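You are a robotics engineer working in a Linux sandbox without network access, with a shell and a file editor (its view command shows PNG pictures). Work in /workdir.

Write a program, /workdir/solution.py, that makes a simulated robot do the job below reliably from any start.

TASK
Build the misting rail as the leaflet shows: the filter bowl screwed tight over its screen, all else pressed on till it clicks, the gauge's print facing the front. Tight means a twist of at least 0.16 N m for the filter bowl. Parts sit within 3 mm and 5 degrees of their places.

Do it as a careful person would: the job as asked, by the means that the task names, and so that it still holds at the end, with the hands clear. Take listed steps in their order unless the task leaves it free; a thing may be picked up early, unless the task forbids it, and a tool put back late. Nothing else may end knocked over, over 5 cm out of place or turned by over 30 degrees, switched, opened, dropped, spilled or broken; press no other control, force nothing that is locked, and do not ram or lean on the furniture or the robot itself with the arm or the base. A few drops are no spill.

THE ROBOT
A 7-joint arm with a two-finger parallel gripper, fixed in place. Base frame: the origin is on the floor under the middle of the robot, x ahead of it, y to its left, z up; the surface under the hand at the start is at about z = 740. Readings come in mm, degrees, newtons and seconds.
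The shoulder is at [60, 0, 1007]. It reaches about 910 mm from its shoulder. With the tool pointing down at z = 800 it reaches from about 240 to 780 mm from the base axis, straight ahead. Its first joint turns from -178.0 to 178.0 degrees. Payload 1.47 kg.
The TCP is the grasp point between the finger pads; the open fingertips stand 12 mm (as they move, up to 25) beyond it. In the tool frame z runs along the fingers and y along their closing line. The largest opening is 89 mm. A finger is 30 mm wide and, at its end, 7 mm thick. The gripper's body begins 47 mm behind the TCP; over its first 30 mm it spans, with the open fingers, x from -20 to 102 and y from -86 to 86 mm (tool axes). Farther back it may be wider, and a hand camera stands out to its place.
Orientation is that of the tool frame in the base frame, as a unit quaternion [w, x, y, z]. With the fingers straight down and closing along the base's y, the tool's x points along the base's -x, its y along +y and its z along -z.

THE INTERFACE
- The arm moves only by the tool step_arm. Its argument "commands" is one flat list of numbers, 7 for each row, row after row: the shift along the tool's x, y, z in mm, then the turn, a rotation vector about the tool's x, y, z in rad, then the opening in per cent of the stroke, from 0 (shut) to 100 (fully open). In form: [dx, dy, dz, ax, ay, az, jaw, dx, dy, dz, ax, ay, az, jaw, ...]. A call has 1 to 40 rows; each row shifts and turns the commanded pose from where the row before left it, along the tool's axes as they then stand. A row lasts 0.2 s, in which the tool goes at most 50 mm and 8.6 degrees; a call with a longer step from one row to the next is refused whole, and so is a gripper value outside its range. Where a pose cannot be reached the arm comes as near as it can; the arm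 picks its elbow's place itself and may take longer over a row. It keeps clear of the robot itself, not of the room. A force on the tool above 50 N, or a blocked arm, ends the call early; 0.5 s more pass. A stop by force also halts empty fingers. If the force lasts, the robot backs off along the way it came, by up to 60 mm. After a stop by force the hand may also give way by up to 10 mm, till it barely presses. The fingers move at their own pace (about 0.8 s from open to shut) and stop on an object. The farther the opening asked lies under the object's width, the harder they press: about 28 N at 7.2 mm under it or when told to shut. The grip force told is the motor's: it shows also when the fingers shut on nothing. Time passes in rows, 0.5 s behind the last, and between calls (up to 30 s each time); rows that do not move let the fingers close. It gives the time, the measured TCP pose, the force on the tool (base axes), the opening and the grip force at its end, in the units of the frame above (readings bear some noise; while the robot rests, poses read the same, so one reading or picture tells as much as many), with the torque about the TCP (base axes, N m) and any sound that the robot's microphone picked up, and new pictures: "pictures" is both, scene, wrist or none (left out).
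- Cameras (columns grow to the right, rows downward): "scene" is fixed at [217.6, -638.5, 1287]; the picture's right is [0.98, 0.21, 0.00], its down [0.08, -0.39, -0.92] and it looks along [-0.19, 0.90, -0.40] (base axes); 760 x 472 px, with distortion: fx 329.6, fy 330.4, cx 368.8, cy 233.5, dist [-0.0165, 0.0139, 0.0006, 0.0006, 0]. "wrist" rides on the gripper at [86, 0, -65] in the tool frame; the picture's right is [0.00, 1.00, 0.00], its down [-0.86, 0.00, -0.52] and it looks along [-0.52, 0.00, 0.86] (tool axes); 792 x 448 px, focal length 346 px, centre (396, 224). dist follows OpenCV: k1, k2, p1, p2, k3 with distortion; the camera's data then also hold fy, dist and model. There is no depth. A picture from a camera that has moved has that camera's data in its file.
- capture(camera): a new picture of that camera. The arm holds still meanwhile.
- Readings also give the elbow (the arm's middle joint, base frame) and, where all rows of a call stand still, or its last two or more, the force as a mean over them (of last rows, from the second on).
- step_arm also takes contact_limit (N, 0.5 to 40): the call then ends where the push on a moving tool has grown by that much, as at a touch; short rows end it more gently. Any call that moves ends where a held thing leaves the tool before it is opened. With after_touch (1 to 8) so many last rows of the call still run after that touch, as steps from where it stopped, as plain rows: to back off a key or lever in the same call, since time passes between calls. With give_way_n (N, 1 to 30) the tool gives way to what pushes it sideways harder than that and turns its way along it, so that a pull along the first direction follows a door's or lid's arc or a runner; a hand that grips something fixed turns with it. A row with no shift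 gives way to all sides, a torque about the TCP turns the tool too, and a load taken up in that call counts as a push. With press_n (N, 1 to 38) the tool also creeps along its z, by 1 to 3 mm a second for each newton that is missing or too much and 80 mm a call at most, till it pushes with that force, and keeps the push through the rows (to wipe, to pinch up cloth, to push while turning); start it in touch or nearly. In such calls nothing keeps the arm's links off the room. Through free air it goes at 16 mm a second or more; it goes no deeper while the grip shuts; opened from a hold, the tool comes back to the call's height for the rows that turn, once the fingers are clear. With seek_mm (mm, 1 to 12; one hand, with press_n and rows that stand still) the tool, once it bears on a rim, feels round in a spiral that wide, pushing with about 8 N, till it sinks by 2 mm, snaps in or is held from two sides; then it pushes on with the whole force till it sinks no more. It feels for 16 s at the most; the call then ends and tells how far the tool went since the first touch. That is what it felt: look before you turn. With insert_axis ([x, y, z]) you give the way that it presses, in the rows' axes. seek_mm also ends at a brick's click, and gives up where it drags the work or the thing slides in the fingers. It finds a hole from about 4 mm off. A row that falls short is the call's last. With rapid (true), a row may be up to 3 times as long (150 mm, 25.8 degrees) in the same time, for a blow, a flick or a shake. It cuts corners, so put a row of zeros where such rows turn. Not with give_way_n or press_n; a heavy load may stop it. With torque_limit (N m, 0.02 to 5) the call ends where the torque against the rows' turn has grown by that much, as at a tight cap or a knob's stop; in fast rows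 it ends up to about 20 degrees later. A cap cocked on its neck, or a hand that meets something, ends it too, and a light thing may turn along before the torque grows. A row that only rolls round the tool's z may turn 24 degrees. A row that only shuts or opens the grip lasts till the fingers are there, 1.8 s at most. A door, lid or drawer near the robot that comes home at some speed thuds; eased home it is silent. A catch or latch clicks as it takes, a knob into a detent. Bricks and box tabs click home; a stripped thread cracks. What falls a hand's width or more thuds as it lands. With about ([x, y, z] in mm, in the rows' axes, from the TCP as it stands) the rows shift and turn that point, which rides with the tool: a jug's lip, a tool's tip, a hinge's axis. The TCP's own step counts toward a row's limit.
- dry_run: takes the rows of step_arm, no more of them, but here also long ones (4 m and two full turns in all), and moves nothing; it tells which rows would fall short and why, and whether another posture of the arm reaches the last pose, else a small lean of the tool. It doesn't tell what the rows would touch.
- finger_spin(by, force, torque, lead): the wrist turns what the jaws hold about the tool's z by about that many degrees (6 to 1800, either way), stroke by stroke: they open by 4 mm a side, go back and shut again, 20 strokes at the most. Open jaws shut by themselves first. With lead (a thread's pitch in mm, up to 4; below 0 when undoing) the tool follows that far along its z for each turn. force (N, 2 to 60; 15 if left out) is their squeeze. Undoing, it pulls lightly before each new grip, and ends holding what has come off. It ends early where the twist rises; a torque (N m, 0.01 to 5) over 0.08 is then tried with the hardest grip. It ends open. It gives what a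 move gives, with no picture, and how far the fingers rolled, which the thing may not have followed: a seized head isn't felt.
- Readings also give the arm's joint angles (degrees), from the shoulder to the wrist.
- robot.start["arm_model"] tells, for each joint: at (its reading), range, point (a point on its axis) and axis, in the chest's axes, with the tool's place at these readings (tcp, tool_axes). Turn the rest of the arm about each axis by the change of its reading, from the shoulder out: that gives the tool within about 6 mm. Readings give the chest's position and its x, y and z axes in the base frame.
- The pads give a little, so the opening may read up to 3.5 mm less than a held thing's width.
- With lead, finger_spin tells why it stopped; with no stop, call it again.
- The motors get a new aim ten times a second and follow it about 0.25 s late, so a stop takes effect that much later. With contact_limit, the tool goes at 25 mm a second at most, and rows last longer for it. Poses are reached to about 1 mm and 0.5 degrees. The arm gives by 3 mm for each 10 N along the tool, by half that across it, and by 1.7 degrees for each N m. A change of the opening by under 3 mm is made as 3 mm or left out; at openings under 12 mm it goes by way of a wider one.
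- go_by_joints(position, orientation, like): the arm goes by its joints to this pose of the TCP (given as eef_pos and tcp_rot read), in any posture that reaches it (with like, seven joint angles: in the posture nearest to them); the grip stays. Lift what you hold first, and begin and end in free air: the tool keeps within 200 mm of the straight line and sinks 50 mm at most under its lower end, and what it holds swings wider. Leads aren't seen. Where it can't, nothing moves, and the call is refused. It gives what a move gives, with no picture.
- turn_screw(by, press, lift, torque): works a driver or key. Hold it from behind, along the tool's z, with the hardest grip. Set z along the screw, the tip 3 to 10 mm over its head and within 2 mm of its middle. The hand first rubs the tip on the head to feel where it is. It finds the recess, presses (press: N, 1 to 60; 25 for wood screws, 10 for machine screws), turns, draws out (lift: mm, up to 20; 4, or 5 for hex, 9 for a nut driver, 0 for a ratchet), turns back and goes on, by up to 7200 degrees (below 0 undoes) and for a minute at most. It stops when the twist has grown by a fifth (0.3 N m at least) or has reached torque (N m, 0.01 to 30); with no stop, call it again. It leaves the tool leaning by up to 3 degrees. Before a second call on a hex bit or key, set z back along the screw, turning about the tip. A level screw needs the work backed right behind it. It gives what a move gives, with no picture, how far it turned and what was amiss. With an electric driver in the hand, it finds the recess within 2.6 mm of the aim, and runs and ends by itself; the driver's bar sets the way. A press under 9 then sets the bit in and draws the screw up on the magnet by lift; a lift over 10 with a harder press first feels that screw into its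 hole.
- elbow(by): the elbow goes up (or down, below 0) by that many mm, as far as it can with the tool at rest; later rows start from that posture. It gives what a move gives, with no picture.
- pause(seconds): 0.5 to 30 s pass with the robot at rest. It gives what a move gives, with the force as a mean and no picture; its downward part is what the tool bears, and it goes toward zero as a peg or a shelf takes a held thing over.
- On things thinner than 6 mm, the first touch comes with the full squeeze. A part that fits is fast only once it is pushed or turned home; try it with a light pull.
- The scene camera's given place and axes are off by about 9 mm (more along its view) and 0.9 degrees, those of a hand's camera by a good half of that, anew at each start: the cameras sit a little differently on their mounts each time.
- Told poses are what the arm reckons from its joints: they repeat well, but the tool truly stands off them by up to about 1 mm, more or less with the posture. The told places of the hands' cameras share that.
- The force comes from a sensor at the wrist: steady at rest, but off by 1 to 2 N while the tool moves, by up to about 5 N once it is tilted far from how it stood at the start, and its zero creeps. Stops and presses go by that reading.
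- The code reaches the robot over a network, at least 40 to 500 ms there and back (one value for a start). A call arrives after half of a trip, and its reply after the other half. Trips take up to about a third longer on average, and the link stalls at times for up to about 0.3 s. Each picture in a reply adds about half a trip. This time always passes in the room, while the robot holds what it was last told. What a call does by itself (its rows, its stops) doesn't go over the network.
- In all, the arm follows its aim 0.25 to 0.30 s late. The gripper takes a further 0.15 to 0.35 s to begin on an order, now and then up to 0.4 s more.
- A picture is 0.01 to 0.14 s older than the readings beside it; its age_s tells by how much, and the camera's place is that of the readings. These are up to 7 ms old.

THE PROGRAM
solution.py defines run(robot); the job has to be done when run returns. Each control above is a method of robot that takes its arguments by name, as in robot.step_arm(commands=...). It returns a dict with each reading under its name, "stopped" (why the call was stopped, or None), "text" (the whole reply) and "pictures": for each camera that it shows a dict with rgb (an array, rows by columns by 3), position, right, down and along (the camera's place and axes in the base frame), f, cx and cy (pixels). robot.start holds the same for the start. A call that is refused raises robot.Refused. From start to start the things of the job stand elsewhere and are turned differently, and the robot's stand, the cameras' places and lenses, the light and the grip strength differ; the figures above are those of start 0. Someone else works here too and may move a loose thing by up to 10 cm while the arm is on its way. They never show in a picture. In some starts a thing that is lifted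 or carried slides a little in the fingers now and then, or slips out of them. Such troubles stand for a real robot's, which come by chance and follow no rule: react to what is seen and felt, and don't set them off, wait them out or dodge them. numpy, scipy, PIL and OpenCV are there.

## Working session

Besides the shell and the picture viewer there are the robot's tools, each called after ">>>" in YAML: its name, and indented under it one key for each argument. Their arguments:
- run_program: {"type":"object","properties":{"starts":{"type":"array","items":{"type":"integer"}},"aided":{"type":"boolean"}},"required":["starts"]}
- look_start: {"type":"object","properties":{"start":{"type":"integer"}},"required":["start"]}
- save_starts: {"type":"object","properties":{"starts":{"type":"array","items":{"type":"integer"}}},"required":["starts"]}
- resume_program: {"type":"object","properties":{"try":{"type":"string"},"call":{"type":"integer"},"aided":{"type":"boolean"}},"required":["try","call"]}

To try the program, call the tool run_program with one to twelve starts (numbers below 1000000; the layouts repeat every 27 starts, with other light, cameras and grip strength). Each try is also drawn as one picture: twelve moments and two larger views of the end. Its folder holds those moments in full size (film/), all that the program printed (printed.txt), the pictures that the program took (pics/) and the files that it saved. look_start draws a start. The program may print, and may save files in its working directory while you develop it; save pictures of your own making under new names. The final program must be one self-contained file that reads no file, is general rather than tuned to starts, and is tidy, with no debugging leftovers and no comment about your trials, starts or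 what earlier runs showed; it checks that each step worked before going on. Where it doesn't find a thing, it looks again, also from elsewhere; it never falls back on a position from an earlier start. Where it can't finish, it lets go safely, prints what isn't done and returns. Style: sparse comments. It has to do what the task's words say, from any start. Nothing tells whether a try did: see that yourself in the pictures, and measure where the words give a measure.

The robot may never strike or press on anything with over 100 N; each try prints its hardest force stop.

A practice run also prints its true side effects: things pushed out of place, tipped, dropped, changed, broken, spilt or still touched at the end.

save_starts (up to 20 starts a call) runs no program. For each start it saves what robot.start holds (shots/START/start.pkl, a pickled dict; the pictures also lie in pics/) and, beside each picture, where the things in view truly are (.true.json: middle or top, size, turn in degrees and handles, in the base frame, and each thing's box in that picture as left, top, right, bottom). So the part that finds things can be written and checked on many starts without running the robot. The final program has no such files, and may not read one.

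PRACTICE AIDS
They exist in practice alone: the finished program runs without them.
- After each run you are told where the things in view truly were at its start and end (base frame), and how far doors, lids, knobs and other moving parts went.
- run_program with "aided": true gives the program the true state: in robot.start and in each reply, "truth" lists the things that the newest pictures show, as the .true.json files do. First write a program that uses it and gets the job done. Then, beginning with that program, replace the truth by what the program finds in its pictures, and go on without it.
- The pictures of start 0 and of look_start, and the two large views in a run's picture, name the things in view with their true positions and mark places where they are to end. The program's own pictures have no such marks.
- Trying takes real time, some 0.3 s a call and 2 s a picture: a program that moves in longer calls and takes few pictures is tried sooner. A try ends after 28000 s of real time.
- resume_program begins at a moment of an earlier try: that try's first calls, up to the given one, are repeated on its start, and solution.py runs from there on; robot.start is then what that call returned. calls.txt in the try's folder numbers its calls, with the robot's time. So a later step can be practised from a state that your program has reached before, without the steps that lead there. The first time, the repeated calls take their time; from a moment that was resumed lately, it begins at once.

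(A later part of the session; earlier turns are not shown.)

```bash
cd /workdir && cat src/7_job.py
```

```text
TIGHT, PITCH = 0.22, 2.0
SECTORS = ((-10, 110), (-25, 112))
# Where to feel for a pin: across the fingers' closing line, and along it.
PROBES = np.array([(0, 0), (2.5, 0), (-2.5, 0), (0, 2.2), (0, -2.2), (5, 0), (-5, 0),
                   (2.5, 2.2), (-2.5, -2.2), (2.5, -2.2), (-2.5, 2.2), (7.5, 0), (-7.5, 0)])


class Job:
    def __init__(self, robot):
        self.arm = Arm(robot)
        self.kin = self.arm.kin
        self.bench = Bench(self.kin)
        self.last_seen, self.rail_in_doubt, self.setbacks = None, False, 0

    # Looking

    def sweep(self, first, last):
        """Pictures of a sector of the bench, from above and then looking outwards."""
        stops = [(yaw, 490, 1190, 31) for yaw in np.arange(first, last + 1, 30.0)]
        stops += [(yaw, 560, 1250, 56) for yaw in np.arange(last - 8, first - 1, -16.0)]
        views = []
        for yaw, radius, height, lean in stops:
            rot = tool_frame(yaw, lean)
            pos = [*self.kin.shoulder[:2], height] + radius * heading(yaw) - rot @ CAMERA_AT
            with contextlib.suppress(Trouble):
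                self.arm.travel(self.kin.solve(pos[None], rot[None])[0][0], self.bench.solids())
                views.append(self.arm.look())
        return views

    def look_at(self, targets, distance, solids):
        """A picture of each target, steeply from above and each from another side."""
        views = []
        for target in targets:
            joints, cost, rots, sights = self.arm.viewpoints(target, distance, solids)
            cost = cost + 20 * np.maximum(sights[:, 2] + 0.85, 0) + norm(joints - self.arm.joints) / 300
            cost += sum(2 * np.maximum(rots[:, :, 1] @ view.tool_rot[:, 1] + 0.3, 0) for view in views)
            for goal in joints[cost.argsort()[:4]]:
                with contextlib.suppress(Trouble):
                    self.arm.travel(goal, solids)
                    views.append(self.arm.look())
                    break
        return views

    def survey(self):
        arm, bench, views = self.arm, self.bench, []
        low_things = column(BENCH * UP, 2000, 125)
        arm.open(STROKE)
        for sector in SECTORS:
            views += self.sweep(*sector)
            arm.camera.balance(views)
            bench.leaflets = find_leaflets(views)
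            rough = find_rail(views, bench.leaflets)
            if rough:
                close = self.look_at([rough.stations[i].foot for i in (1, 4, 2)], 260, bench.leaflets + [low_things])
                bench.rail = align_rail(close, rough, rough.stations, 14, calibrate=True) if close else None
            if bench.rail:
                break
        else:
            raise Trouble('the manifold was not found')
        bench.leaflets = find_leaflets(views) or bench.leaflets
        bench.adopt(bench.candidates(views + close, bench.rail.origin, 750))
        bench.chart(views + close)
        close += self.look_at([bench.rail.stations[i].foot for i in (5, 0, 3)], 165, bench.solids())
        bench.rail = align_rail(close, bench.rail, bench.rail.stations, 5, calibrate=True) or bench.rail
        if bench.missing():
            views += close + self.sweep(*SECTORS[1])
            bench.adopt(bench.candidates(views, bench.rail.origin, 750))
            bench.chart(views)

    def locate_rail(self):
        bench = self.bench
        marks = [bench.mark(station) for station in range(len(STATIONS))]
        for distance, reach in ((200, 10), (300, 20)):
            views = self.look_at([marks[1].middle, marks[4].middle], distance, bench.solids())
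            rail = align_rail(views, bench.rail, marks, reach) if views else None
            if rail:
                bench.rail, self.rail_in_doubt = rail, False
                return
        raise Trouble('the manifold is not where it was')

    def examine(self, part, merit):
        """A closer look at what may be a lost part; gives its merit and its pose."""
        bench, height = self.bench, max(SHAPES[kind].length for kind in self.bench.missing()) + PEG_FOOT - BENCH
        spot = np.array([*part.middle[:2], RAIL_TOP if part.lowest > RAIL_TOP - 1 else BENCH])
        views = self.look_at([part.middle] * 3, 140 + height, bench.solids() + [column(spot, 100, height)])
        if len(views) < 2:
            return merit, part
        poses = [part, *rests(part.kind, spot, unusual=True)]
        merit, seen = best_rest(views, poses, 20, bench.fixed() + bench.loose, anyhow=True)
        return merit - bench.doubt(part) / 2, seen

    def follow_up(self, views, centre, radius, spots=None):
        """Examines the likeliest places where the views may show a lost part."""
        bench = self.bench
        for merit, part in bench.candidates(views, centre, radius, unusual=True, spots=spots)[:4]:
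            if merit > 0.3 and bench.wants(part):
                bench.adopt([self.examine(part, merit)], least=max(0.42 - 0.02 * self.setbacks, 0.34))
                if bench.wants(part):
                    bench.doubted.append(part)

    def search(self, kind):
        """Looks for a part that is lost, first near where it was last and then everywhere."""
        bench = self.bench
        if kind in bench.missing() and self.last_seen is not None:
            self.make_room(STROKE)
            centre = np.array([*self.last_seen[:2], BENCH])
            views = self.look_at([centre] * 3, 330, bench.solids() + [column(centre, 160, 125)])
            self.follow_up(views, centre, 260)
            if kind in bench.missing():
                self.follow_up(views, centre, 140, bench.all_spots(centre))
        for sector in SECTORS:
            if kind in bench.missing():
                self.make_room(STROKE)
                self.follow_up(self.sweep(*sector), bench.rail.origin, 900)

    def find(self, kind):
        """The loose part of this kind that is easiest to take."""
        bench = self.bench
        self.search(kind)
        parts = [part for part in bench.loose if part.kind == kind]
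        if not parts:
            raise Trouble(f'the {kind} was not found')
        ways = holds(kind)
        return min(parts, key=lambda part: grasp_costs(self.kin, part, ways, bench.obstacles(part))[0].min())

    def replace(self, part, seen):
        self.bench.loose[self.bench.loose.index(part)] = seen
        return seen

    def lose(self, part):
        self.bench.loose.remove(part)
        self.bench.doubted.append(part)
        raise Trouble(f'the {part.kind} is not where it was seen', part.middle)

    def confirm(self, part, slack):
        """The part as seen from just above it, and whether that is much as expected."""
        merit, seen = sight(self.arm.look(), part, 14, self.bench.fixed())
        if merit < 0.28:
            self.lose(part)
        near = norm(seen.middle - part.middle) < slack and norm(turn_between(seen.rot, part.rot)) < 2 * slack
        return self.replace(part, seen), near

    def inspect_gauge(self, gauge):
        views = self.look_at([gauge.middle] * 2, 170, self.bench.solids())
        merit, seen = best_rest(views, [gauge], 12, self.bench.fixed())
        if merit < 0.28:
            self.lose(gauge)
        return self.replace(gauge, read_dial(views, seen))

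    # Handling

    def make_room(self, opening):
        """Sets the fingers' opening where they touch nothing in doing so."""
        arm = self.arm
        swept = np.vstack([hand_spheres(width) for width in np.linspace(arm.opening, opening, 4)])
        if abs(opening - arm.opening) > 1.5 and self.kin.gaps(arm.joints[None], swept, self.bench.solids())[0] < 4:
            self.rise()
        arm.open(opening)

    def approach(self, above, opening):
        self.make_room(opening)
        self.arm.travel(above, self.bench.solids())

    def lower(self, pos, rot, slack):
        """Goes down onto a grasp; tells whether it got there."""
        arm = self.arm
        arm.home_in(pos + 0.7 * LIFT * way_out(rot), rot)
        if arm.feel(pos):
            arm.glide(arm.pos + way_out(rot))
        return norm(arm.pos - pos) < slack

    def rise(self):
        self.arm.glide(self.arm.pos + LIFT * (UP if self.arm.held else way_out(self.arm.rot)), stride=8)

    def take(self, part, seat=None, keep_off=()):
        """Picks a part up; gives its hold, and where to set it down if it cannot go to its seat yet."""
        arm, bench = self.arm, self.bench
        if seat and part.kind == 'pressure gauge' and part.axis[2] > 0.9:
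            part = self.inspect_gauge(part)
        for slack in (5, 5, 7, 9, 12):
            plan = bench.plan(part, seat, keep_off)
            if not plan or len(keep_off) > 3:
                self.dislodge(part, keep_off)
                continue
            hold, roll, above, stop = plan
            blockers = [other for other in bench.loose if other is not part
                        and np.isinf(grasp_costs(self.kin, part, [hold], [(other, np.inf)], roll[None])[0].min())]
            if blockers:
                self.move_aside(blockers[0], [self.corridor(part, above), *keep_off])
                continue
            self.approach(above, hold.width + SPARE)
            part, as_planned = self.confirm(part, slack)
            if as_planned:
                break
        else:
            raise Trouble(f'no grasp of the {part.kind} was found')
        if not self.lower(*hold.tool_pose(part, roll), slack=3):
            bench.balked.append((part, arm.rot))
            self.lose(part)
        arm.shut()
        narrowest = min(hold.width, part.shape.grip[0], part.shape.length) if hold.skew else hold.width
        if not narrowest - 4 < arm.opening < hold.width + 3:
            arm.open(hold.width + SPARE)
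            self.lose(part)
        bench.loose.remove(part)
        held = part.within(arm.pos, arm.rot)
        if not hold.skew:
            held = held.nudged([0, -held.middle[1], 0], np.degrees(np.cross(held.axis, held.axis * [1, 0, 1])))
        arm.held, arm.held_width = held, narrowest
        self.rise()
        return Hold(Part(part.kind, hold.part.foot, hold.part.rot @ roll.T), hold.width), stop

    def touch(self, pos, rot):
        """Sets the fingertips on something that is expected at this pose; gives the force at rest, or None."""
        self.arm.home_in(pos + 12 * UP, rot)
        zero = self.arm.force
        return zero if self.arm.feel(pos - 7 * UP, limit=3) else None

    def clear_around(self, part, keep_off):
        """Moves aside the neighbour that most crowds the hand over a part."""
        gaps = {other: other.distance(part.middle + 80 * UP) for other in self.bench.loose if other is not part}
        if len(keep_off) > 2 or min(gaps.values(), default=np.inf) > 130:
            raise Trouble(f'there is no way to take the {part.kind}')
        self.move_aside(min(gaps, key=gaps.get), [column(part.middle - 30 * UP, 90, 120), *keep_off])

    def dislodge(self, part, keep_off):
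        """Drags a part that the fingers cannot get round, which then has to be found anew."""
        arm, plan = self.arm, self.bench.plan_drag(part)
        if not plan:
            return self.clear_around(part, keep_off)
        above, pose, shift = plan
        self.approach(above, 0.0)
        zero = self.touch(*pose)
        if zero is not None:
            arm.bear(4, zero)
            arm.send(arm.rows_to(arm.pos + shift, arm.rot, 1.3), press_n=5, give_way_n=10,
                     insert_axis=(-UP @ arm.rot).tolist())
            arm.rest()
        self.rise()
        self.bench.loose.remove(part)
        raise Trouble(f'the {part.kind} had to be dragged clear', part.middle)

    def corridor(self, part, joints):
        """The space between a part and the wrist that reaches for it."""
        wrist = self.kin.forward(joints[None])[2][0, 5] - part.middle
        return Block(part.middle, turn(bearing(wrist) * UP), (-50, -90, -100), (norm(wrist[:2]) + 80, 90, 200))

    def move_aside(self, part, keep_off):
        self.set_down(*self.take(part, None, keep_off))

    def carry(self, hold, goal, rolls=ROLLS):
        """Brings the held part above a goal; gives the goal as rolled to suit the hand."""
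        cost, above = grasp_costs(self.kin, goal, [hold], self.bench.obstacles(), rolls)
        cost = cost[0] + norm(above[0] - self.arm.joints) / 300
        if not np.isfinite(cost.min()):
            raise Trouble(f'the {goal.kind} cannot be brought to its place')
        self.arm.travel(above[0, cost.argmin()], self.bench.solids())
        return Part(goal.kind, goal.foot, goal.rot @ rolls[cost.argmin()])

    def free_shifts(self, shifts):
        """Those of the shifts that the tool can make without coming near anything."""
        arm = self.arm
        places = arm.pos + np.vstack([share * shifts for share in (0.35, 0.7, 1)])
        joints, cost = self.kin.solve(places, np.tile(arm.rot, (len(places), 1, 1)), arm.joints)
        free = np.isfinite(cost) & (self.kin.gaps(joints, arm.spheres(), self.bench.solids()) > 4)
        return shifts[free.reshape(3, -1).all(0) | (norm(shifts) == 0)]

    def check_held(self):
        """Notes how the part sits in the fingers; where it seems to have slid, against two backgrounds."""
        arm, view = self.arm, self.arm.look()
        seen = sight_held([view], arm.held)
        if norm(seen.foot - arm.held.foot) > 2.5 or norm(seen.axis - arm.held.axis) > 0.08:
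            shifts = [side * arm.rot[:, 1] + up * UP for up in (10, 40) for side in (30, -30, 18, -18)] + [40 * UP]
            for shift in self.free_shifts(np.array(shifts))[:1]:
                arm.glide(view.tool_pos + shift)
                seen = sight_held([view, arm.look()], arm.held)
                arm.glide(view.tool_pos)
        arm.held = seen
        return view

    def aim(self, goal, height):
        """Puts the held part right over the goal."""
        rot = goal.rot @ self.arm.held.rot.T
        self.arm.home_in(goal.foot + height * UP - rot @ self.arm.held.foot, rot)

    def let_go(self, zero):
        self.arm.bear(0.5, zero)
        self.arm.open(self.arm.opening + SPARE)
        self.rise()

    def set_down(self, hold, stop):
        arm = self.arm
        stop = self.carry(hold, stop)
        if not hold.skew:
            self.check_held()
        self.aim(stop, 15)
        zero = arm.force
        arm.feel(arm.pos - 24 * UP, limit=3)
        self.bench.loose.append(resting(stop.kind, arm.held.carried(arm.pos, arm.rot).middle, stop.axis))
        self.let_go(zero)

    def put_back(self):
        """Sets down a part that is still held after a setback, from a little above if the fingers are in the way."""
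        arm, bench = self.arm, self.bench
        hold, part = Hold(arm.held, arm.held_width), arm.held.carried(arm.pos, arm.rot)
        axes = (UP, *heading(np.arange(0.0, 360.0, 45.0)))
        for drop in (0, 4, 10, 20):
            stops = [resting(part.kind, spot, axis, BENCH + drop) for spot in bench.free_spots(part) for axis in axes]
            costs = [grasp_costs(self.kin, stop, [hold], bench.obstacles())[0].min() + 4 * (stop.axis[2] < 0.5)
                     for stop in stops]
            if np.isfinite(min(costs, default=np.inf)):
                return self.set_down(hold, stops[np.argmin(costs)])
        raise Trouble(f'there is nowhere to set the {part.kind} down')

    # Fitting

    def side_views(self, view, thing):
        """Places near the tool's own from which the held part hides least of a thing, the best first."""
        arm = self.arm
        shifts = self.free_shifts(np.arange(-40.0, 41.0, 10.0)[:, None] * np.cross(arm.rot[:, 1], UP))
        held = [arm.held.carried(arm.pos, arm.rot)]
        return [arm.pos + shift for shift in sorted(
            shifts, key=lambda shift: norm(shift) / 200 - outline(view, thing.nudged(-shift), held)[2])]

    def sight_support(self, station):
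        """Where the thing that takes the held part stands, against where it was expected."""
        arm, support, offsets = self.arm, self.bench.mark(station), []
        view = self.check_held()
        for pos in self.side_views(view, support)[:3]:
            if norm(pos - arm.pos) > 3:
                arm.glide(pos)
                view = self.check_held()
            screens = [arm.held.carried(view.tool_pos, view.tool_rot)]
            merit, shift = match(view, support, 6, screens)
            if merit and merit > 0.3:
                offset = settle([view], slid(view, support, shift), screens, (3, 2, 1.5)).foot - support.foot
                # A large offset counts only once a second view bears it out.
                if any(norm(offset - other) < 1.5 for other in [0.0, *offsets]):
                    return offset, view
                offsets.append(offset)
        if not offsets and self.setbacks < 2:
            raise Trouble('the place on the manifold cannot be seen')
        return np.zeros(3), view

    def height_over(self, seat):
        return self.arm.held.carried(self.arm.pos, self.arm.rot).foot[2] - seat.foot[2]

    def caught(self, zero):
        """Whether the held part is on a pin, which keeps it from going to either side."""
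        self.arm.bear(0, zero)
        return all(self.arm.hemmed_in(side * self.arm.rot[:, 1], zero) for side in (1, -1))

    def probe(self, seat, clear, place):
        """Lowers the held part a little beside its seat; gives the force at rest and the height where it stops."""
        arm, closing = self.arm, self.arm.rot[:, 1]
        self.aim(seat.nudged(place @ np.array([np.cross(closing, UP), closing])), clear)
        zero = arm.force
        arm.feel(arm.pos - (clear + 6) * UP, limit=3)
        arm.bear(5, zero, lambda: self.height_over(seat) < -7)
        return zero, self.height_over(seat)

    def seat_held(self, seat, clear):
        """Lowers the held part onto its pin, feeling round for it if need be; gives the force at rest."""
        arm, heights = self.arm, []
        sitting, plainly = (7.3, 1.5) if 'bowl' in seat.kind else (4.5, 2.5)
        for place in PROBES:
            zero, height = self.probe(seat, clear, place)
            if height < -7:
                break
            heights.append(height)
            if -3 < height < max(sitting, max(heights) - plainly) or (height < clear - 2.5 and self.caught(zero)):
                return zero
            if arm.feel(arm.pos + (clear - height) * UP, limit=6):
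                # It does not lift off, so it has taken hold.
                arm.bear(5, zero)
                return zero
            # Where the part went plainly deeper than here, it was on the pin.
            if min(heights) < height - plainly:
                return self.probe(seat, clear, PROBES[np.argmin(heights)])[0]
        raise Trouble(f'the {seat.kind} does not go onto its place')

    def press_home(self, zero, force, depth):
        """Presses till a click, by that depth at most; tells whether there was one."""
        arm = self.arm
        clicks, lowest = arm.clicks, arm.pos[2] - depth
        arm.bear(force, zero, lambda: arm.clicks > clicks or arm.pos[2] < lowest)
        return arm.clicks > clicks

    def press_on_top(self, part):
        """Presses a part home with the shut fingers."""
        arm, clicks = self.arm, self.arm.clicks
        ways = [touch_hold(part.kind, lean, -7.5 * np.sign(lean), abs(lean) / 5) for lean in (0, 15, -15, 30, -30)]
        cost, above, pose = self.bench.plan_touch(part, ways, [part.foot + part.shape.length * UP])
        if np.isinf(cost):
            return False
        self.approach(above, 0.0)
        zero = self.touch(*pose)
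        if zero is not None:
            self.press_home(zero, 36, 10)
            arm.nudge(15 * UP)
        self.rise()
        return arm.clicks > clicks

    def spin(self, **how):
        """Turns what the fingers hold; tells whether that ended at the torque asked for."""
        reply = self.arm.call('finger_spin', force=15, **how)
        self.arm.jaw = 100 * self.arm.opening / STROKE
        return 'torque asked' in str(reply['stopped'])

    def screw_tight(self, seat, zero):
        """Screws the bowl down from where it rests on its thread; tells whether it is tight and home."""
        arm = self.arm
        off_centre, arm.held = norm((arm.pos - seat.foot)[:2]), None
        if off_centre > 2.5 or norm(arm.rot[:2, 2]) > 0.04:
            arm.bear(0.5, zero)
            arm.open(arm.opening + 2 * SPARE)
            arm.home_in(seat.foot + 46 * UP, tool_frame(bearing(arm.rot[:, 0])))
        # A thread that binds at once is crossed.
        crossed = self.spin(by=400, torque=TIGHT, lead=PITCH)
        if crossed:
            self.spin(by=-580, lead=-PITCH)
        tight = not crossed and any(self.spin(by=700, torque=TIGHT, lead=PITCH) for _ in range(4))
        arm.open(seat.shape.grip[0] + SPARE)
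        self.rise()
        return tight

    def fit(self, hold):
        arm, bench = self.arm, self.bench
        kind, station, _ = STEPS[bench.done]
        seat, support = bench.seat(bench.done), bench.top(station)
        clear = support.foot[2] + support.shape.length - seat.foot[2] + 5
        raised = max(clear + 12 - LIFT, 0) * UP
        keyed = kind == 'pressure gauge'
        seat = self.carry(hold, seat.nudged(raised), ROLLS[:1] if keyed else ROLLS).nudged(-raised)
        self.rail_in_doubt = True
        offset, view = self.sight_support(station)
        if keyed:
            # Where glare hides the print, the reading from the bench stands.
            with contextlib.suppress(Trouble):
                pose = view.tool_pos, view.tool_rot
                arm.held = read_dial([view], arm.held.carried(*pose)).within(*pose)
        seat, clicks = seat.nudged(offset), arm.clicks
        zero = self.seat_held(seat, clear)
        if kind == 'filter bowl':
            home = self.screw_tight(seat, zero)
        elif kind == 'filter screen':
            self.press_home(zero, 9, self.height_over(seat) + 4)
            home = self.height_over(seat) < 7
            self.let_go(zero)
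        else:
            home = arm.clicks > clicks or self.press_home(zero, 30, max(self.height_over(seat), 2) + 4)
            if not home and (arm.force - zero)[2] < 6:
                raise Trouble(f'the {kind} slid off its place')
            self.let_go(zero)
        bench.loose.append(seat)
        if not home and ('filter' in kind or not self.press_on_top(seat)):
            raise Trouble(f'the {kind} did not go home')
        bench.loose.remove(seat)
        self.rail_in_doubt = False
        bench.done += 1

    def draw_rail_nearer(self):
        """Slides the manifold till the hand can stand straight over the filter head."""
        arm, bench = self.arm, self.bench
        reach = self.kin.reach_down(RAIL_TOP + 110)
        if self.kin.radius(bench.rail.stations[0].foot) < reach - 3:
            return
        shift, blockers, area = bench.plan_slide(reach - 12)
        for part in blockers:
            self.move_aside(part, [area])
        rail, width = bench.rail, 42.0
        hand, options = hand_spheres(width + 2 * SPARE, width), []
        others = [solid for solid in bench.solids() if solid not in rail.solids]
        for along, way, lean in itertools.product(range(-100, 121, 20), (0, 180), (0, -15, 15, -30, 30)):
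            rot = tool_frame(rail.pose[2] + way, lean)
            pos = rail.origin + along * rail.rot[:, 0] - (23 - 0.25 * abs(lean)) * UP - fingertip(width) * rot[:, 2]
            poses = np.array([pos + LIFT * UP, pos, pos + shift / 2, pos + shift, pos + shift + LIFT * UP])
            joints, cost = self.kin.solve(poses, np.tile(rot, (len(poses), 1, 1)))
            gap = clearance(*self.kin.spheres(joints, hand), others).min()
            options.append((cost.max() + abs(along) / 10 + abs(lean) / 15 + crowding(gap - 4, np.inf), joints[0], pos, rot))
        cost, above, pos, rot = min(options, key=lambda option: option[0])
        if np.isinf(cost):
            raise Trouble('the manifold cannot be gripped')
        self.approach(above, width + 2 * SPARE)
        zero = arm.force
        if not self.lower(pos, rot, slack=4):
            raise Trouble('the fingers did not get round the manifold')
        arm.shut()
        start = arm.pos
        if abs(arm.opening - width) < 6:
            for _ in range(3):
                if norm((start + shift - arm.pos)[:2]) > 3:
                    arm.glide(arm.pos + (start + shift - arm.pos) * [1, 1, 0], stride=4)
                    arm.bear(0, zero)
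            bench.rail = Rail(*(rail.pose + (arm.pos - start) * [1, 1, 0]))
        arm.open(width + 2 * SPARE)
        self.rise()
        self.locate_rail()
        if self.kin.radius(bench.rail.stations[0].foot) > reach - 3:
            raise Trouble('the filter head is still too far')

    def next_step(self):
        bench = self.bench
        if self.arm.held:
            self.put_back()
        if self.rail_in_doubt:
            self.locate_rail()
        if bench.done == 0:
            self.draw_rail_nearer()
        for _ in range(6):
            hold, stop = self.take(self.find(STEPS[bench.done][0]), bench.seat(bench.done))
            if stop is None:
                return self.fit(hold)
            self.set_down(hold, stop)
        raise Trouble('no grip was found in which to fit the part')

    @contextlib.contextmanager
    def attempt(self):
        """Lets a step fail, noting why, and where a part went missing."""
        try:
            yield
        except Trouble as trouble:
            print(f'Setback: {trouble}.')
            self.last_seen = self.last_seen if trouble.place is None else trouble.place

    def back_off(self):
        arm = self.arm
        arm.rest()
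        if arm.pos[2] < RAIL_TOP + 180:
            arm.feel(arm.pos + LIFT * (UP if arm.held else way_out(arm.rot)), limit=12)

    def withdraw(self):
        """Lets go of what may still be held, and takes the hand clear."""
        arm = self.arm
        with self.attempt():
            if arm.held:
                self.put_back()
        with self.attempt():
            if arm.held:
                zero = arm.force
                arm.feel(np.array([*arm.pos[:2], BENCH]), limit=3, stride=12)
                self.let_go(zero)
        for goal in arm.raised(arm.joints)[::-1]:
            with contextlib.suppress(Trouble):
                return arm.travel(goal, self.bench.solids())

    def build(self):
        bench = self.bench
        with self.attempt():
            self.survey()
        while bench.clutter and bench.done < len(STEPS) and self.setbacks < 10:
            done = bench.done
            with self.attempt():
                self.next_step()
            self.setbacks = 0 if bench.done > done else self.setbacks + 1
            if self.setbacks:
                with self.attempt():
                    self.back_off()


def run(robot):
    job = Job(robot)
    job.build()
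    job.withdraw()
    left = [kind for kind, _, _ in STEPS[job.bench.done:]]
    print('Not fitted: ' + ', '.join(left) if left else 'The misting rail is built.')
```

```bash
cd /workdir && cat src/2_vision.py src/3_finding.py
```

```text
# Colours as log brightness, log red/green and log blue/green against the bench: mean, spread.
COLOURS = {
    'red': ((-0.4, 0.88, -0.04), (0.7, 0.42, 0.2)),
    'orange': ((-0.3, 0.6, -0.66), (0.7, 0.2, 0.3)),
    'blue': ((-0.4, -0.41, 0.52), (0.7, 0.26, 0.24)),
    'brass': ((-0.3, 0.17, -0.55), (1.2, 0.22, 0.42)),
    'nozzle tip': ((-0.9, 0.22, -0.8), (1.2, 0.17, 0.45)),
    'wood': ((-0.15, 0.28, -0.45), (0.6, 0.13, 0.2)),
    'dark': ((-1.05, 0.0, 0.0), (0.55, 0.25, 0.25)),
    'light': ((0.3, 0.0, 0.0), (0.33, 0.15, 0.15)),
    'grey': ((-0.55, 0.0, 0.0), (0.4, 0.17, 0.17)),
    'glass': ((-0.15, -0.02, 0.04), (0.45, 0.12, 0.12)),
}


def fingertip(opening):
    """How far the fingertips stand beyond the TCP."""
    return np.sqrt(54.7 ** 2 - (opening / 2 - 9.4) ** 2) - 30.04


def quaternion_frame(q):
    return Rotation.from_quat(np.roll(q, -1)).as_matrix()


class Camera:
    """What is learnt of the wrist camera: its mounting error and how the bench looks in it."""

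    def __init__(self):
        self.mount = np.zeros(6)
        self.bench = np.full(3, 128.0)

    def balance(self, views):
        pixels = np.vstack([v.rgb[:290:4, ::4].reshape(-1, 3) for v in views]) + 8.0
        logs = np.log(pixels)
        centre = np.median(logs, 0)
        for _ in range(8):
            off = logs - centre
            near = (np.abs(off.mean(1)) < 0.3) & (np.ptp(off, axis=1) < 0.08)
            centre = np.median(logs[near], 0) if near.any() else centre
        self.bench = np.exp(centre)


class View:
    """One picture of the wrist camera."""

    def __init__(self, reply, camera):
        picture = reply['pictures']['wrist']
        self.camera, self.rgb = camera, picture['rgb']
        self.told_pos = np.array(picture['position'], float)
        u, _, vt = np.linalg.svd(np.column_stack([picture['right'], picture['down'], picture['along']]))
        self.told_rot = u @ vt
        self.focal, self.centre = picture['f'], np.array([picture['cx'], picture['cy']]) - 0.5
        self.tool_pos, self.tool_rot = np.array(reply['eef_pos'], float), quaternion_frame(reply['tcp_rot'])
        self.opening = reply['gripper_width']
        self.size = np.array(self.rgb.shape[1::-1])
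        self.maps = {}

    def from_tool(self):
        """The same picture, with all places told in the tool frame."""
        view = copy.copy(self)
        view.told_pos, view.told_rot = (self.told_pos - self.tool_pos) @ self.tool_rot, self.tool_rot.T @ self.told_rot
        view.tool_pos, view.tool_rot = np.zeros(3), np.eye(3)
        return view

    def pose(self, mount=None):
        mount = self.camera.mount if mount is None else mount
        return self.told_pos + self.told_rot @ mount[:3], self.told_rot @ turn(mount[3:])

    def project(self, points, mount=None):
        pos, rot = self.pose(mount)
        local = (points - pos) @ rot
        return self.focal * local[..., :2] / np.maximum(local[..., 2:], 1.0) + self.centre

    def rays(self, pixels):
        flat = (pixels - self.centre) / self.focal
        return np.concatenate([flat, np.ones_like(flat[..., :1])], -1) @ self.pose()[1].T

    def scale(self, point):
        """Pixels for each mm at the point."""
        pos, rot = self.pose()
        return self.focal / max((point - pos) @ rot[:, 2], 1.0)

    def shows(self, points, margin=6):
        """Which points are in the picture and not behind a finger."""
        pixels = self.project(points)
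        shown = ((pixels > margin) & (pixels < self.size - margin)).all(-1)
        eye = (self.pose()[0] - self.tool_pos) @ self.tool_rot
        local = (points - self.tool_pos) @ self.tool_rot
        tip = fingertip(self.opening)
        for x in (17, 8, 0, -8, -17):
            share = (eye[0] - x) / np.maximum(eye[0] - local[..., 0], 1e-3)
            y, z = np.abs(eye[1] + share * (local[..., 1] - eye[1])), eye[2] + share * (local[..., 2] - eye[2])
            beside = y - self.opening / 2
            shown &= ~((share < 1) & (z < tip + 3) & (beside > -1.5) & (beside < 11 + 0.45 * (tip - z))
                       & (np.abs(local[..., 1]) > self.opening / 2 + 2.5))
        return shown

    def map(self, name):
        if name not in self.maps:
            self.maps[name] = self.make_map(name).astype(np.float16)
        return self.maps[name]

    def make_map(self, name):
        rgb, bench = self.rgb.astype(np.float32), np.float32(self.camera.bench)
        if name == 'smooth':
            return cv2.GaussianBlur(np.sqrt((rgb + 4) / bench) * 190, (0, 0), 0.7)
        if name == 'tone':
            ratio = (cv2.GaussianBlur(rgb, (0, 0), 0.6) + 8) / bench
            red, green, blue = np.log(ratio).transpose(2, 0, 1)
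            return np.dstack([np.log(ratio.mean(2)), red - green, blue - green])
        if name == 'edge':
            # Edge strength from 0 to 1, as a vector at twice the edge normal's angle.
            dx, dy = (cv2.Sobel(np.float32(self.map('smooth')), -1, *d) / 8 for d in ((1, 0), (0, 1)))
            double = np.dstack([(dx * dx - dy * dy).sum(2), 2 * (dx * dy).sum(2)])
            power = norm(double)[..., None]
            return double / (power + 1e-6) * np.sqrt(power) / (np.sqrt(power) + 7)
        if name == 'thing':
            return cv2.morphologyEx(np.uint8(self.map('odd') > 0.3), cv2.MORPH_CLOSE, np.ones((9, 9)))
        tone = np.float32(self.map('tone'))
        if name == 'plain':
            return norm(tone / np.float32([0.45, 0.1, 0.1])) < 1
        if name == 'speck':
            yellow = cv2.GaussianBlur(tone[..., 1] - tone[..., 2], (0, 0), 1)
            speck = cv2.morphologyEx(yellow, cv2.MORPH_TOPHAT, np.ones((15, 15)))
            return cv2.dilate(np.clip(speck * 5 - 0.2, 0, 1), np.ones((7, 7)))
        # The rest go by the tone against that of the wider surroundings.
        small = np.uint8(np.clip(cv2.resize(tone, None, fx=0.25, fy=0.25) * 70 + 160, 0, 255))
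        contrast = tone - (np.float32(cv2.resize(cv2.medianBlur(small, 31), tuple(self.size))) - 159.5) / 70
        if name == 'tinted':
            return norm(contrast[..., 1:]) > 0.2
        return np.clip(norm(contrast / np.float32([0.6, 0.4, 0.4])) * 1.2 - 0.2, 0, 1)

    def pick(self, image, pixels):
        at = np.clip(np.rint(pixels), 0, self.size - 1).astype(int)
        return np.float32(image[at[..., 1], at[..., 0]])

    def sample(self, name, pixels):
        """A map's values at the pixels, or how like a colour they are."""
        if name not in COLOURS:
            return self.pick(self.map(name), pixels)
        mean, spread = np.float32(COLOURS[name])
        off = (self.sample('tone', pixels) - mean) / spread
        if name in ('dark', 'light'):
            off[..., 0] *= off[..., 0] * mean[0] < 0
        return 1 / (1 + (off * off).sum(-1) ** 2 / 2)

    def interpolate(self, name, grid):
        """A map's values at a grid of places between the pixels."""
        left, top = np.clip(grid.min((0, 1)) - 3, 0, self.size - 2).astype(int)
        right, bottom = np.clip(grid.max((0, 1)) + 4, 2, self.size).astype(int)
        patch, at = np.float32(self.map(name)[top:bottom, left:right]), np.float32(grid - [left, top])
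        return cv2.remap(patch, at[..., 0], at[..., 1], cv2.INTER_CUBIC, borderMode=cv2.BORDER_REPLICATE)

    def normals(self, points, tangents):
        pixels = self.project(points)
        along = unit(self.project(points + 0.1 * tangents) - pixels)
        return pixels, along[:, ::-1] * [-1, 1]

    def edge_offsets(self, pixels, normals, reach):
        """How far along each normal the likeliest edge lies, and its strength."""
        steps = np.arange(-reach - 1, reach + 1.01, 0.25)
        lines = self.interpolate('smooth', pixels[:, None] + normals[:, None] * steps[:, None])
        slope, steps = norm(lines[:, 4:] - lines[:, :-4]), steps[2:-2]
        peak = (slope[:, 1:-1] >= slope[:, :-2]) & (slope[:, 1:-1] > slope[:, 2:])
        merit = np.minimum(slope[:, 1:-1], 25) * peak * np.exp(-(steps[1:-1] / reach) ** 2)
        best, rows = merit.argmax(1) + 1, np.arange(len(pixels))
        a, b, c = (slope[rows, best + k] for k in (-1, 0, 1))
        offsets = steps[best] + 0.125 * np.clip((a - c) / np.minimum(a - 2 * b + c, -1e-6), -1, 1)
        return offsets, b * (merit.max(1) > 0)


def unhidden(view, points, screens):
    shown = view.shows(points)
    if screens and len(points):
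        eye = view.pose()[0]
        ray = points[:, None] + unit(eye - points)[:, None] * np.arange(4.0, min(norm(eye - points[0]), 220), 6)[:, None]
        for solid in screens:
            shown &= (solid.distance(ray) > 0.5).all(1)
    return shown


def outline(view, part, screens=(), pixels_apart=3.0):
    """The part's edges that the view shows, in the part's frame, and their share of all."""
    eye = (view.pose()[0] - part.foot) @ part.rot
    spacing = max(pixels_apart / view.scale(part.middle), part.shape.radius / 8)
    points, tangents = part.shape.outline(eye, spacing)
    shown = unhidden(view, part.foot + points @ part.rot.T, screens)
    return points[shown], tangents[shown], shown.mean()


def match(view, part, reach=0.0, screens=()):
    """How well the part fits the picture (0 to 1) at the best shift within reach, and that shift."""
    points, tangents, share = outline(view, part, screens)
    if share < 0.45 or len(points) < 8:
        return None, np.zeros(2)
    pixels, normals = view.normals(part.foot + points @ part.rot.T, tangents @ part.rot.T)
    double = np.column_stack([normals[:, 0] ** 2 - normals[:, 1] ** 2, 2 * normals[:, 0] * normals[:, 1]])
    patches = []
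    for colour, spots, area in part.shape.patches((view.pose()[0] - part.foot) @ part.rot):
        spots = part.foot + spots @ part.rot.T
        shown = unhidden(view, spots, screens)
        if shown.any():
            weight = area[shown] / np.sqrt(area[shown].sum())
            patches.append((colour, view.project(spots[shown]), weight))
    total = sum(weight.sum() for _, _, weight in patches) + 1e-6

    # Every side of the part has to find its edges.
    sides = np.maximum((pixels - pixels.mean(0)) @ heading(np.arange(0.0, 360.0, 60.0))[:, :2].T, 0) + 1e-3
    sides /= sides.sum(0)

    # A nozzle's ends look much alike but for its brass tip.
    tip = part.foot + (part.shape.length - 1) * part.axis
    pointed = 'nozzle' in part.kind and part.axis @ unit(view.pose()[0] - tip) > -0.3

    def merit(shifts):
        edges = (view.sample('edge', pixels + shifts[:, None]) * double).sum(2)
        edges = 0.7 * edges.mean(1) + 0.3 * (edges @ sides).min(1)
        colours = sum(view.sample(c, at + shifts[:, None]) @ weight for c, at, weight in patches) / total
        brass = 0.8 + 0.4 * view.sample('nozzle tip', view.project(tip) + shifts) if pointed else 1
        return np.sqrt(np.maximum(edges, 1e-3) * np.maximum(colours, 1e-3)) * brass

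    best, reach = np.zeros(2), reach * view.scale(part.middle)
    step = max(1.0, reach / 7)
    while True:
        line = np.arange(-round(reach / step), round(reach / step) + 1) * step
        shifts = best + np.stack(np.meshgrid(line, line), -1).reshape(-1, 2)
        merits = merit(shifts)
        best = shifts[merits.argmax()]
        if step <= 1:
            return float(merits.max()), best
        reach, step = step, max(1.0, step / 3)


def slid(view, part, shift, ways=np.eye(3)[:2]):
    """The part moved by a shift in the picture; it goes along two ways, by default on its level."""
    slope = view.project(part.middle + ways) - view.project(part.middle)
    damping = (0.12 * view.scale(part.middle)) ** 2 * np.eye(2)
    return part.nudged(np.linalg.solve(slope @ slope.T + damping, slope @ shift) @ ways)


def fit(views, model, spread, reaches=(4, 3, 2, 1.5), screens=()):
    """Fits the edges of model(x) = (parts, camera mount) to the views; x is about 0 +- spread."""
    spread = np.array(spread, float)
    x = np.zeros(len(spread))
    for reach in reaches:
        parts, mount = model(x)
        varied = [model(x + step) for step in 0.01 * np.eye(len(x))]
        slopes, offsets, weights = [], [], []
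        for view, (i, part) in itertools.product(views, enumerate(parts)):
            points, tangents, _ = outline(view, part, screens, 2.0)
            if len(points) < 5:
                continue
            world = part.foot + points @ part.rot.T
            normals = view.normals(world, tangents @ part.rot.T)[1]
            pixels = view.project(world, mount)
            offset, strength = view.edge_offsets(pixels, normals, reach)
            moved = [view.project(p[i].foot + points @ p[i].rot.T, m) for p, m in varied]
            slopes.append(((np.array(moved) - pixels) * normals).sum(2).T / 0.01)
            offsets.append(offset)
            weights.append(np.clip((strength - 3) / 12, 0, 1))
        if not slopes:
            break
        slopes, offsets, weights = np.vstack(slopes), np.concatenate(offsets), np.concatenate(weights)
        prior, step = 4 / spread ** 2, np.zeros(len(x))
        for _ in range(5):
            robust = weights / (1 + ((offsets - slopes @ step) * 3 / reach) ** 2)
            step = np.linalg.solve(slopes.T @ (slopes * robust[:, None]) + np.diag(prior),
                                   slopes.T @ (robust * offsets) - prior * x)
        x += step
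    return x


def settle(views, part, screens=(), reaches=(4, 3, 2, 1.5)):
    """Refines the place and heading of a part that is at rest."""
    def model(x):
        return [part.nudged([x[0], x[1], 0.0], x[2] * UP)], None
    spin = 15 if abs(part.axis[2]) < 0.9 else 1e-3
    return model(fit(views, model, (6, 6, spin), reaches, screens))[0][0]


# How steeply a part's axis rises when it has tipped over onto two of its rims.
TIPPED = {'valve wheel': 27.0, 'pressure gauge': 36.0, 'orange nozzle': -44.0, 'blue nozzle': -44.0}


class Ground:
    """Views merged into maps of a level plane."""

    CELL, REACH = 3.0, 960.0

    def __init__(self, views, height, screens=()):
        line = np.arange(-self.REACH, self.REACH, self.CELL)
        self.points = np.stack([*np.meshgrid(line, line, indexing='ij'), np.full((len(line),) * 2, height)], -1)
        flat = self.points.reshape(-1, 3)
        inside = np.flatnonzero((norm(flat[:, :2]) < self.REACH) & (norm(flat[:, :2]) > 240))
        self.lookups, count = [], np.zeros(len(flat))
        for view in views:
            pixels = view.project(flat[inside])
            near = ((pixels > 0) & (pixels < view.size)).all(1) & (norm(flat[inside] - view.pose()[0]) < 800)
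            cells, pixels = inside[near], pixels[near]
            shown = view.shows(flat[cells]) & (view.pick(silhouette(view, screens), pixels) == 0)
            self.lookups.append((view, np.int32(cells[shown]), np.int16(np.rint(pixels[shown]))))
            count[cells[shown]] += 1
        self.count = count.reshape(self.points.shape[:2])

    def merged(self, name):
        total = np.zeros(self.count.size, np.float32)
        for view, cells, pixels in self.lookups:
< truncated lines 310-362 >
.../ square)[:, None]
        on_b = b + ray_b * ((np.cross(b - a, ray_a) * across).sum(1) / square)[:, None]
        points.append((on_a + on_b)[(norm(on_a - on_b) < 8) & (square > 0.02)] / 2)
    points = np.vstack(points)
    points = points[(points[:, 2] > BENCH + 10) & (points[:, 2] < BENCH + 280) & (norm(points[:, :2]) < 1250)]
    points = np.unique(np.round(points / 8), axis=0) * 8

    leaflets = []
    while len(points) > 25 and len(leaflets) < 3:
        best = (0,)
        for yaw in range(0, 360, 2):
            rot = turn(yaw * UP) @ turn([-27.0, 0.0, 0.0])
            local = (points - BENCH * UP) @ rot
            votes, xs, ys = np.histogram2d(local[:, 0], local[:, 1], (np.arange(-1300, 1300, 20), np.arange(200, 1300, 4)))
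            votes = cv2.boxFilter(votes, -1, (5, 21), normalize=False, borderType=cv2.BORDER_CONSTANT)
            i, j = np.unravel_index(votes.argmax(), votes.shape)
            if votes[i, j] > best[0]:
                best = votes[i, j], rot, local, (abs(local[:, 0] - xs[i] - 10) < 215) & (abs(local[:, 1] - ys[j] - 2) < 12)
        if best[0] < 25:
            break
        _, rot, local, on = best
        slope = np.polyfit(local[on, 0], local[on, 1], 1)[0]
        rot = turn(np.degrees(slope) / rot[2, 2] * UP) @ rot
        local = (points - BENCH * UP) @ rot
        left, right = np.percentile(local[on, 0], (0.5, 99.5))
        half = 210 + max(420 - (right - left), 0) / 2
        face = np.median(local[on, 1])
        origin = BENCH * UP + rot @ [(left + right) / 2, face, -face * rot[2, 1] / rot[2, 2]]
        leaflet = Block(origin, rot, (-half, -3, 0), (half, 12, 300))
        stand = Block(origin, turn(bearing(rot[:, 0]) * UP), (-half, 50, 0), (half, 195, 100))
        large = np.ptp(points[on, 2]) > 70 and right - left > 150
        if large and agreement(views, leaflet) > (0.55 if leaflets else 0.3):
            leaflets.append((leaflet, stand))
        points = points[leaflet.distance(points) > 40]
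    return [block for pair in leaflets for block in pair]


def find_rail(views, leaflets):
    """The manifold, roughly: a dark head with a row of brass specks."""
    ground = Ground(views, RAIL_TOP + 7, leaflets)
    yaws, along = np.arange(0.0, 360.0, 1.5), np.array(STATIONS[1:]) - STATIONS[0]
    along = np.r_[along, along - 21]
    best = (0.0,)
    for head in ground.blobs(ground.merged('odd') * ground.merged('dark'), 26, 0.03, 25):
        spots = head + heading(yaws)[:, None] * along[:, None]
        total, count = np.zeros(spots.shape[:2]), np.full(spots.shape[:2], 0.5)
        for view in views:
            shown = view.shows(spots)
            total += shown * view.sample('speck', view.project(spots))
            count += shown
        mean = total / count
        merit = np.sqrt((mean[:, :6] - mean[:, 6:]).clip(0)).mean(1) ** 2
        if merit.max() > best[0]:
            best = merit.max(), head, yaws[merit.argmax()]
    if best[0] < 0.2:
        return None
    return Rail(*(best[1] - STATIONS[0] * heading(best[2]))[:2], best[2])


def align_rail(views, rail, marks, reach, calibrate=False):
    """Refines the manifold's pose from the parts that stand on it, and the camera's mounting if asked."""
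    camera, marks = views[0].camera, [mark.within(rail.origin, rail.rot) for mark in marks]
    spread = np.array([8, 8, 3] + ([6, 6, 6, 0.8, 0.8, 0.8] if calibrate else []))
    pose, mount, x = rail.pose, camera.mount, np.zeros(len(spread))

    def model(x):
        origin, rot = np.array([*(pose[:2] + x[:2]), RAIL_TOP]), turn((pose[2] + x[2]) * UP)
        return [mark.carried(origin, rot) for mark in marks], mount + (x[3:] if calibrate else 0)

    def errors(x):
        parts, eye = model(x)
        return np.concatenate([merit * (view.project(parts[i].middle, eye) - pixel)
                               for view, i, pixel, merit in sights] + [0.3 * x / spread])

    for search in (reach, 4):
        sights = []
        for view, (i, part) in itertools.product(views, enumerate(model(0 * x)[0])):
            merit, shift = match(view, part, search)
            if merit and merit > 0.3:
                sights.append((view, i, view.project(part.middle) + shift, merit))
        if len(sights) < len(spread) or len({sight[1] for sight in sights}) < 3:
            return None
        x = least_squares(errors, 0 * x, loss='soft_l1', f_scale=3.0).x
        x = least_squares(errors, x, loss='cauchy', f_scale=0.7).x
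        pose, mount = pose + x[:3], model(x)[1]
        camera.mount = mount
    x = fit(views, model, spread, (3, 2, 1.5))
    camera.mount = model(x)[1]
    return Rail(*(pose + x[:3]))


def nearest_views(views, part, screens, count=4):
    points = np.linspace(part.foot, part.foot + part.axis * part.shape.length, 4) + 4 * UP
    ranked = sorted(views, key=lambda view: norm(view.pose()[0] - part.middle))
    return list(itertools.islice((v for v in ranked if v.shows(points, 20).all()
                                  and unhidden(v, points, screens).mean() > 0.7), count))


def rate(views, part, screens=(), slack=1.5):
    merits = [match(view, part, slack, screens)[0] for view in views]
    merits = [merit for merit in merits if merit is not None]
    return np.mean(merits) if merits else 0.0


def rests(kind, spot, unusual):
    """The ways in which a part may rest on a spot; the kit comes in the usual ones."""
    upright, level = [UP], list(heading(np.arange(0.0, 360.0, 10 if 'riser' in kind else 20)))
    if unusual:
        overturned = [-UP] if SHAPES[kind].radius > 15 else []
        tipped = [turn(TIPPED[kind] * np.cross(axis, UP)) @ axis for axis in level if kind in TIPPED]
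        axes = upright + level + overturned + tipped
    else:
        axes = level if 'nozzle' in kind else upright + level if 'bowl' in kind else [] if 'riser' in kind else upright
    return [resting(kind, spot, axis, spot[2]) for axis in axes]


def propped(views, part, seen_in):
    """The part lifted and tilted, as where it lies on something, while it looks the same in one of the views."""
    ray = unit(seen_in.pose()[0] - part.middle)
    across = unit(np.cross(part.axis, ray))
    guesses = [part.nudged(lift * ray / ray[2], tilt * across)
               for lift in (0, 6, 12, 20, 28, 36) for tilt in (-40, -24, -12, 0, 12, 24, 40)]
    start = max(guesses, key=lambda guess: rate(views, guess, slack=3))

    def model(x):
        return [start.nudged(x[:3], x[3:])], None
    return model(fit(views, model, (5, 5, 5, 10, 10, 10), (5, 4, 3, 2)))[0][0]


def best_rest(views, poses, reach, screens, anyhow=False):
    """The pose that fits the views best once it is shifted and refined, and its merit."""
    tries = []
    for view, pose in itertools.product(views[:2], poses):
        merit, shift = match(view, pose, reach)
        if merit and merit > 0.22:
            tries.append((merit, slid(view, pose, shift), view))
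    tries = sorted(tries, key=lambda t: -t[0])[:12]
    likeliest = sorted((part for _, part, _ in tries), key=lambda part: -rate(views, part, slack=2.5))[:3]
    likeliest += [part.nudged(0.0, 180 * UP) for part in likeliest[:1] if abs(part.axis[2]) < 0.1]
    found = [settle(views, part, reaches=(4, 3, 2)) for part in likeliest]
    rated = [(rate(views, part, screens), part) for part in found]
    if anyhow and len(views) > 1:
        for part in (propped(views, part, view) for merit, part, view in tries[:4] if merit > 0.36):
            if part.lowest > BENCH - 5:
                doubt = 0.05 if gap_to(part, screens) < 3 else 0.2
                rated.append((rate(views, part, screens) - doubt, part.nudged(max(BENCH - part.lowest, 0) * UP)))
    return max(rated, key=lambda f: f[0], default=(0.0, None))


def find_strip(views, blocks):
    ground = Ground(views, PEG_FOOT, blocks)
    wood = cv2.morphologyEx(np.uint8(ground.merged('wood') > 0.3), cv2.MORPH_CLOSE, np.ones((7, 7)))
    labels, count = ndimage.label(cv2.morphologyEx(wood, cv2.MORPH_OPEN, np.ones((3, 3))))
    strips = []
    for label in range(1, count + 1):
        centre, (long, wide), yaw = cv2.minAreaRect(np.float32(ground.points[labels == label, :2]))
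        if abs(max(long, wide) - 182) < 22 and abs(min(long, wide) - 52) < 16:
            strips.append(Strip(centre, yaw + 90 * (wide > long)))
    return min(strips, key=lambda strip: norm(strip.board.origin), default=None)


def lone_spots(views, blocks, unusual):
    """Where something small and without colour may lie."""
    ground, spots = Ground(views, BENCH + 12, blocks), []
    tinted, wood = ground.merged('tinted'), unusual * ground.merged('wood')
    plain = np.maximum(ground.merged('plain'), wood)
    for spot in ground.blobs(ground.merged('odd') * (1 - wood) * (ground.count >= min(2, len(views))), 22, 0.06, 60):
        away = norm(ground.points - spot)
        around = (away > 30) & (away < 55) & (ground.count > 0)
        if around.any() and plain[around].mean() > 0.5 and (tinted - wood)[away < 10].mean() < 0.5:
            spots.append(spot)
    return spots


def find_parts(views, kinds, centre, radius, blocks, known, pegs, unusual=False, spots=None):
    """Candidates (merit, part) of these kinds that stand apart from what is known, on likely spots or given ones."""
    screens, whole = blocks + known, Ground(views, BENCH + 12)
    risers = [resting(kind, peg, UP, PEG_FOOT) for peg in pegs for kind in kinds if 'riser' in kind]
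    found = [best_rest(nearest_views(views, riser, screens), [riser], 12, screens) for riser in risers]

    @functools.cache
    def likely(colour):
        blobs = whole.blobs(whole.merged(colour), 22, 0.06, 30) if colour else lone_spots(views, blocks, unusual)
        return [blob - 12 * UP for blob in blobs]

    for kind in kinds:
        colour = next((c for c in ('red', 'orange', 'blue') if c in SHAPES[kind].colours), None)
        for spot in spots or likely(colour):
            above = spot + (21 if unusual else 12) * UP
            if norm(spot - centre) > radius or any(solid.distance(above) < 4 for solid in screens):
                continue
            if poses := rests(kind, spot, unusual):
                nearest = nearest_views(views, poses[0], screens)
                found.append(best_rest(nearest, poses, 6 + 0.35 * SHAPES[kind].length, screens, unusual))
    return [(merit, part) for merit, part in found
            if part and all(solid.distance(part.middle) > 2 for solid in screens)]


class Clutter:
    """Whatever else stands about: the space, up from the bench, that no view shows to be empty."""

    CELL, REACH, LEVELS = 8.0, 1000.0, 15

    def __init__(self, views, known):
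        line = np.arange(-self.REACH, self.REACH, self.CELL)
        cells = np.stack([*np.meshgrid(line, line, indexing='ij'), np.full((len(line),) * 2, BENCH)], -1)
        standing = (norm(cells[..., :2]) > 400) & (norm(cells[..., :2]) < self.REACH - 50)
        filled = np.zeros((*standing.shape, self.LEVELS + 3), bool)
        for level in range(1, self.LEVELS):
            points = cells[standing] + level * self.CELL * UP
            odd, count = np.zeros(len(points)), np.zeros(len(points))
            for view in views:
                shown = np.flatnonzero(view.shows(points) & (norm(points - view.pose()[0]) < 800))
                odd[shown] += view.sample('thing', view.project(points[shown]))
                count[shown] += 1
            solid = (odd >= 3) & (odd > 0.85 * count)
            solid[solid] = np.min([thing.distance(points[solid]) for thing in known], 0) > 16
            filled[standing, level:level + 3] |= solid[:, None]
            standing[standing.copy()] = solid
            standing = ndimage.binary_dilation(standing, np.ones((3, 3)))
        self.field = ndimage.distance_transform_edt(~filled) * self.CELL - self.CELL / 2

    def distance(self, points):
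        at = (points - [-self.REACH, -self.REACH, BENCH]) / self.CELL
        inside = np.clip(at, 0, np.array(self.field.shape) - 1)
        field = ndimage.map_coordinates(self.field, inside.reshape(-1, 3).T, order=1)
        return np.hypot(field.reshape(points.shape[:-1]).clip(0), norm(at - inside) * self.CELL)


def read_dial(views, gauge):
    """The gauge turned so that its x runs along the print, from the needle and the scale's ticks."""
    angles = np.arange(0.0, 360.0, 0.5)
    needle, ticks = np.zeros(len(angles)), np.zeros(len(angles))
    for view in views:
        def ring(radii):
            points = gauge.foot + (radii[:, None, None] * heading(angles) + 30 * UP) @ gauge.rot.T
            return view.interpolate('tone', view.project(points)).mean(0)
        needle += ring(np.arange(4.0, 11.5, 0.5))[:, 1]
        ticks -= ring(np.arange(13.8, 16.3, 0.4))[:, 0]
    needle = ndimage.gaussian_filter1d(needle - np.median(needle), 4, mode='wrap')
    ticks = ndimage.gaussian_filter1d(ticks, 2, mode='wrap') - ndimage.gaussian_filter1d(ticks, 16, mode='wrap')
    if needle.max() < 0.08:
        raise Trouble("the gauge's print cannot be made out")
    scale = sum(np.roll(ticks, round(-2 * tick)) for tick in np.arange(-45, 226, 22.5))
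    near = np.abs(wrap(angles + 225 - angles[needle.argmax()])) < 10
    return Part(gauge.kind, gauge.foot, gauge.rot @ turn(angles[near][scale[near].argmax()] * UP))


def sight(view, part, reach, screens):
    """The part near its expected place in a close view, and how well it fits there."""
    spins = (0,) if abs(part.axis[2]) > 0.9 else (0, -12, 12, -25, 25, 180, 168, 192)
    return best_rest([view], [part.nudged(0.0, spin * UP) for spin in spins], reach, screens)


def sight_held(views, held):
    """The part in the fingers, given and told in the tool frame.

    A picture tells little along the line of sight, so the part is only moved across it
    unless it has plainly slid or tipped.
    """
    views, closing = [view.from_tool() for view in views], np.array([0.0, 1.0, 0.0])
    ray = unit(held.middle - views[0].pose()[0])
    ways = np.array([closing, np.cross(closing, ray), ray])

    def refined(start, spread):
        def moved(x):
            return start.nudged(x[:3] @ ways, x[3] * closing)
        return moved(fit(views, lambda x: ([moved(x)], None), spread, (2.5, 2, 1.5)))

    def worth(guess):
        change = np.abs([*ways @ (guess.middle - held.middle), norm(turn_between(held.rot, guess.rot))])
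        return rate(views, guess) - change @ [0.02, 0.005, 0.008, 0.25 / held.shape.length]

    def shifted(start, reach):
        return max((slid(view, start, match(view, start, reach)[1], ways[:2]) for view in views), key=worth)

    steady = refined(shifted(held, 2), (1, 1, 1e-3, 1e-3))
    slips = [shifted(held.nudged(depth * ray, tip * closing), 10)
             for depth in (-4, 0, 4, 8) for tip in (-36, -24, -12, 0, 12, 24, 36)]
    slipped = max((refined(guess, (1, 1, 1, 2)) for guess in sorted(slips, key=worth)[-3:]), key=worth)
    best = slipped if worth(slipped) > worth(steady) + 0.05 else steady
    return best if rate(views, best) > 0.33 else held
```

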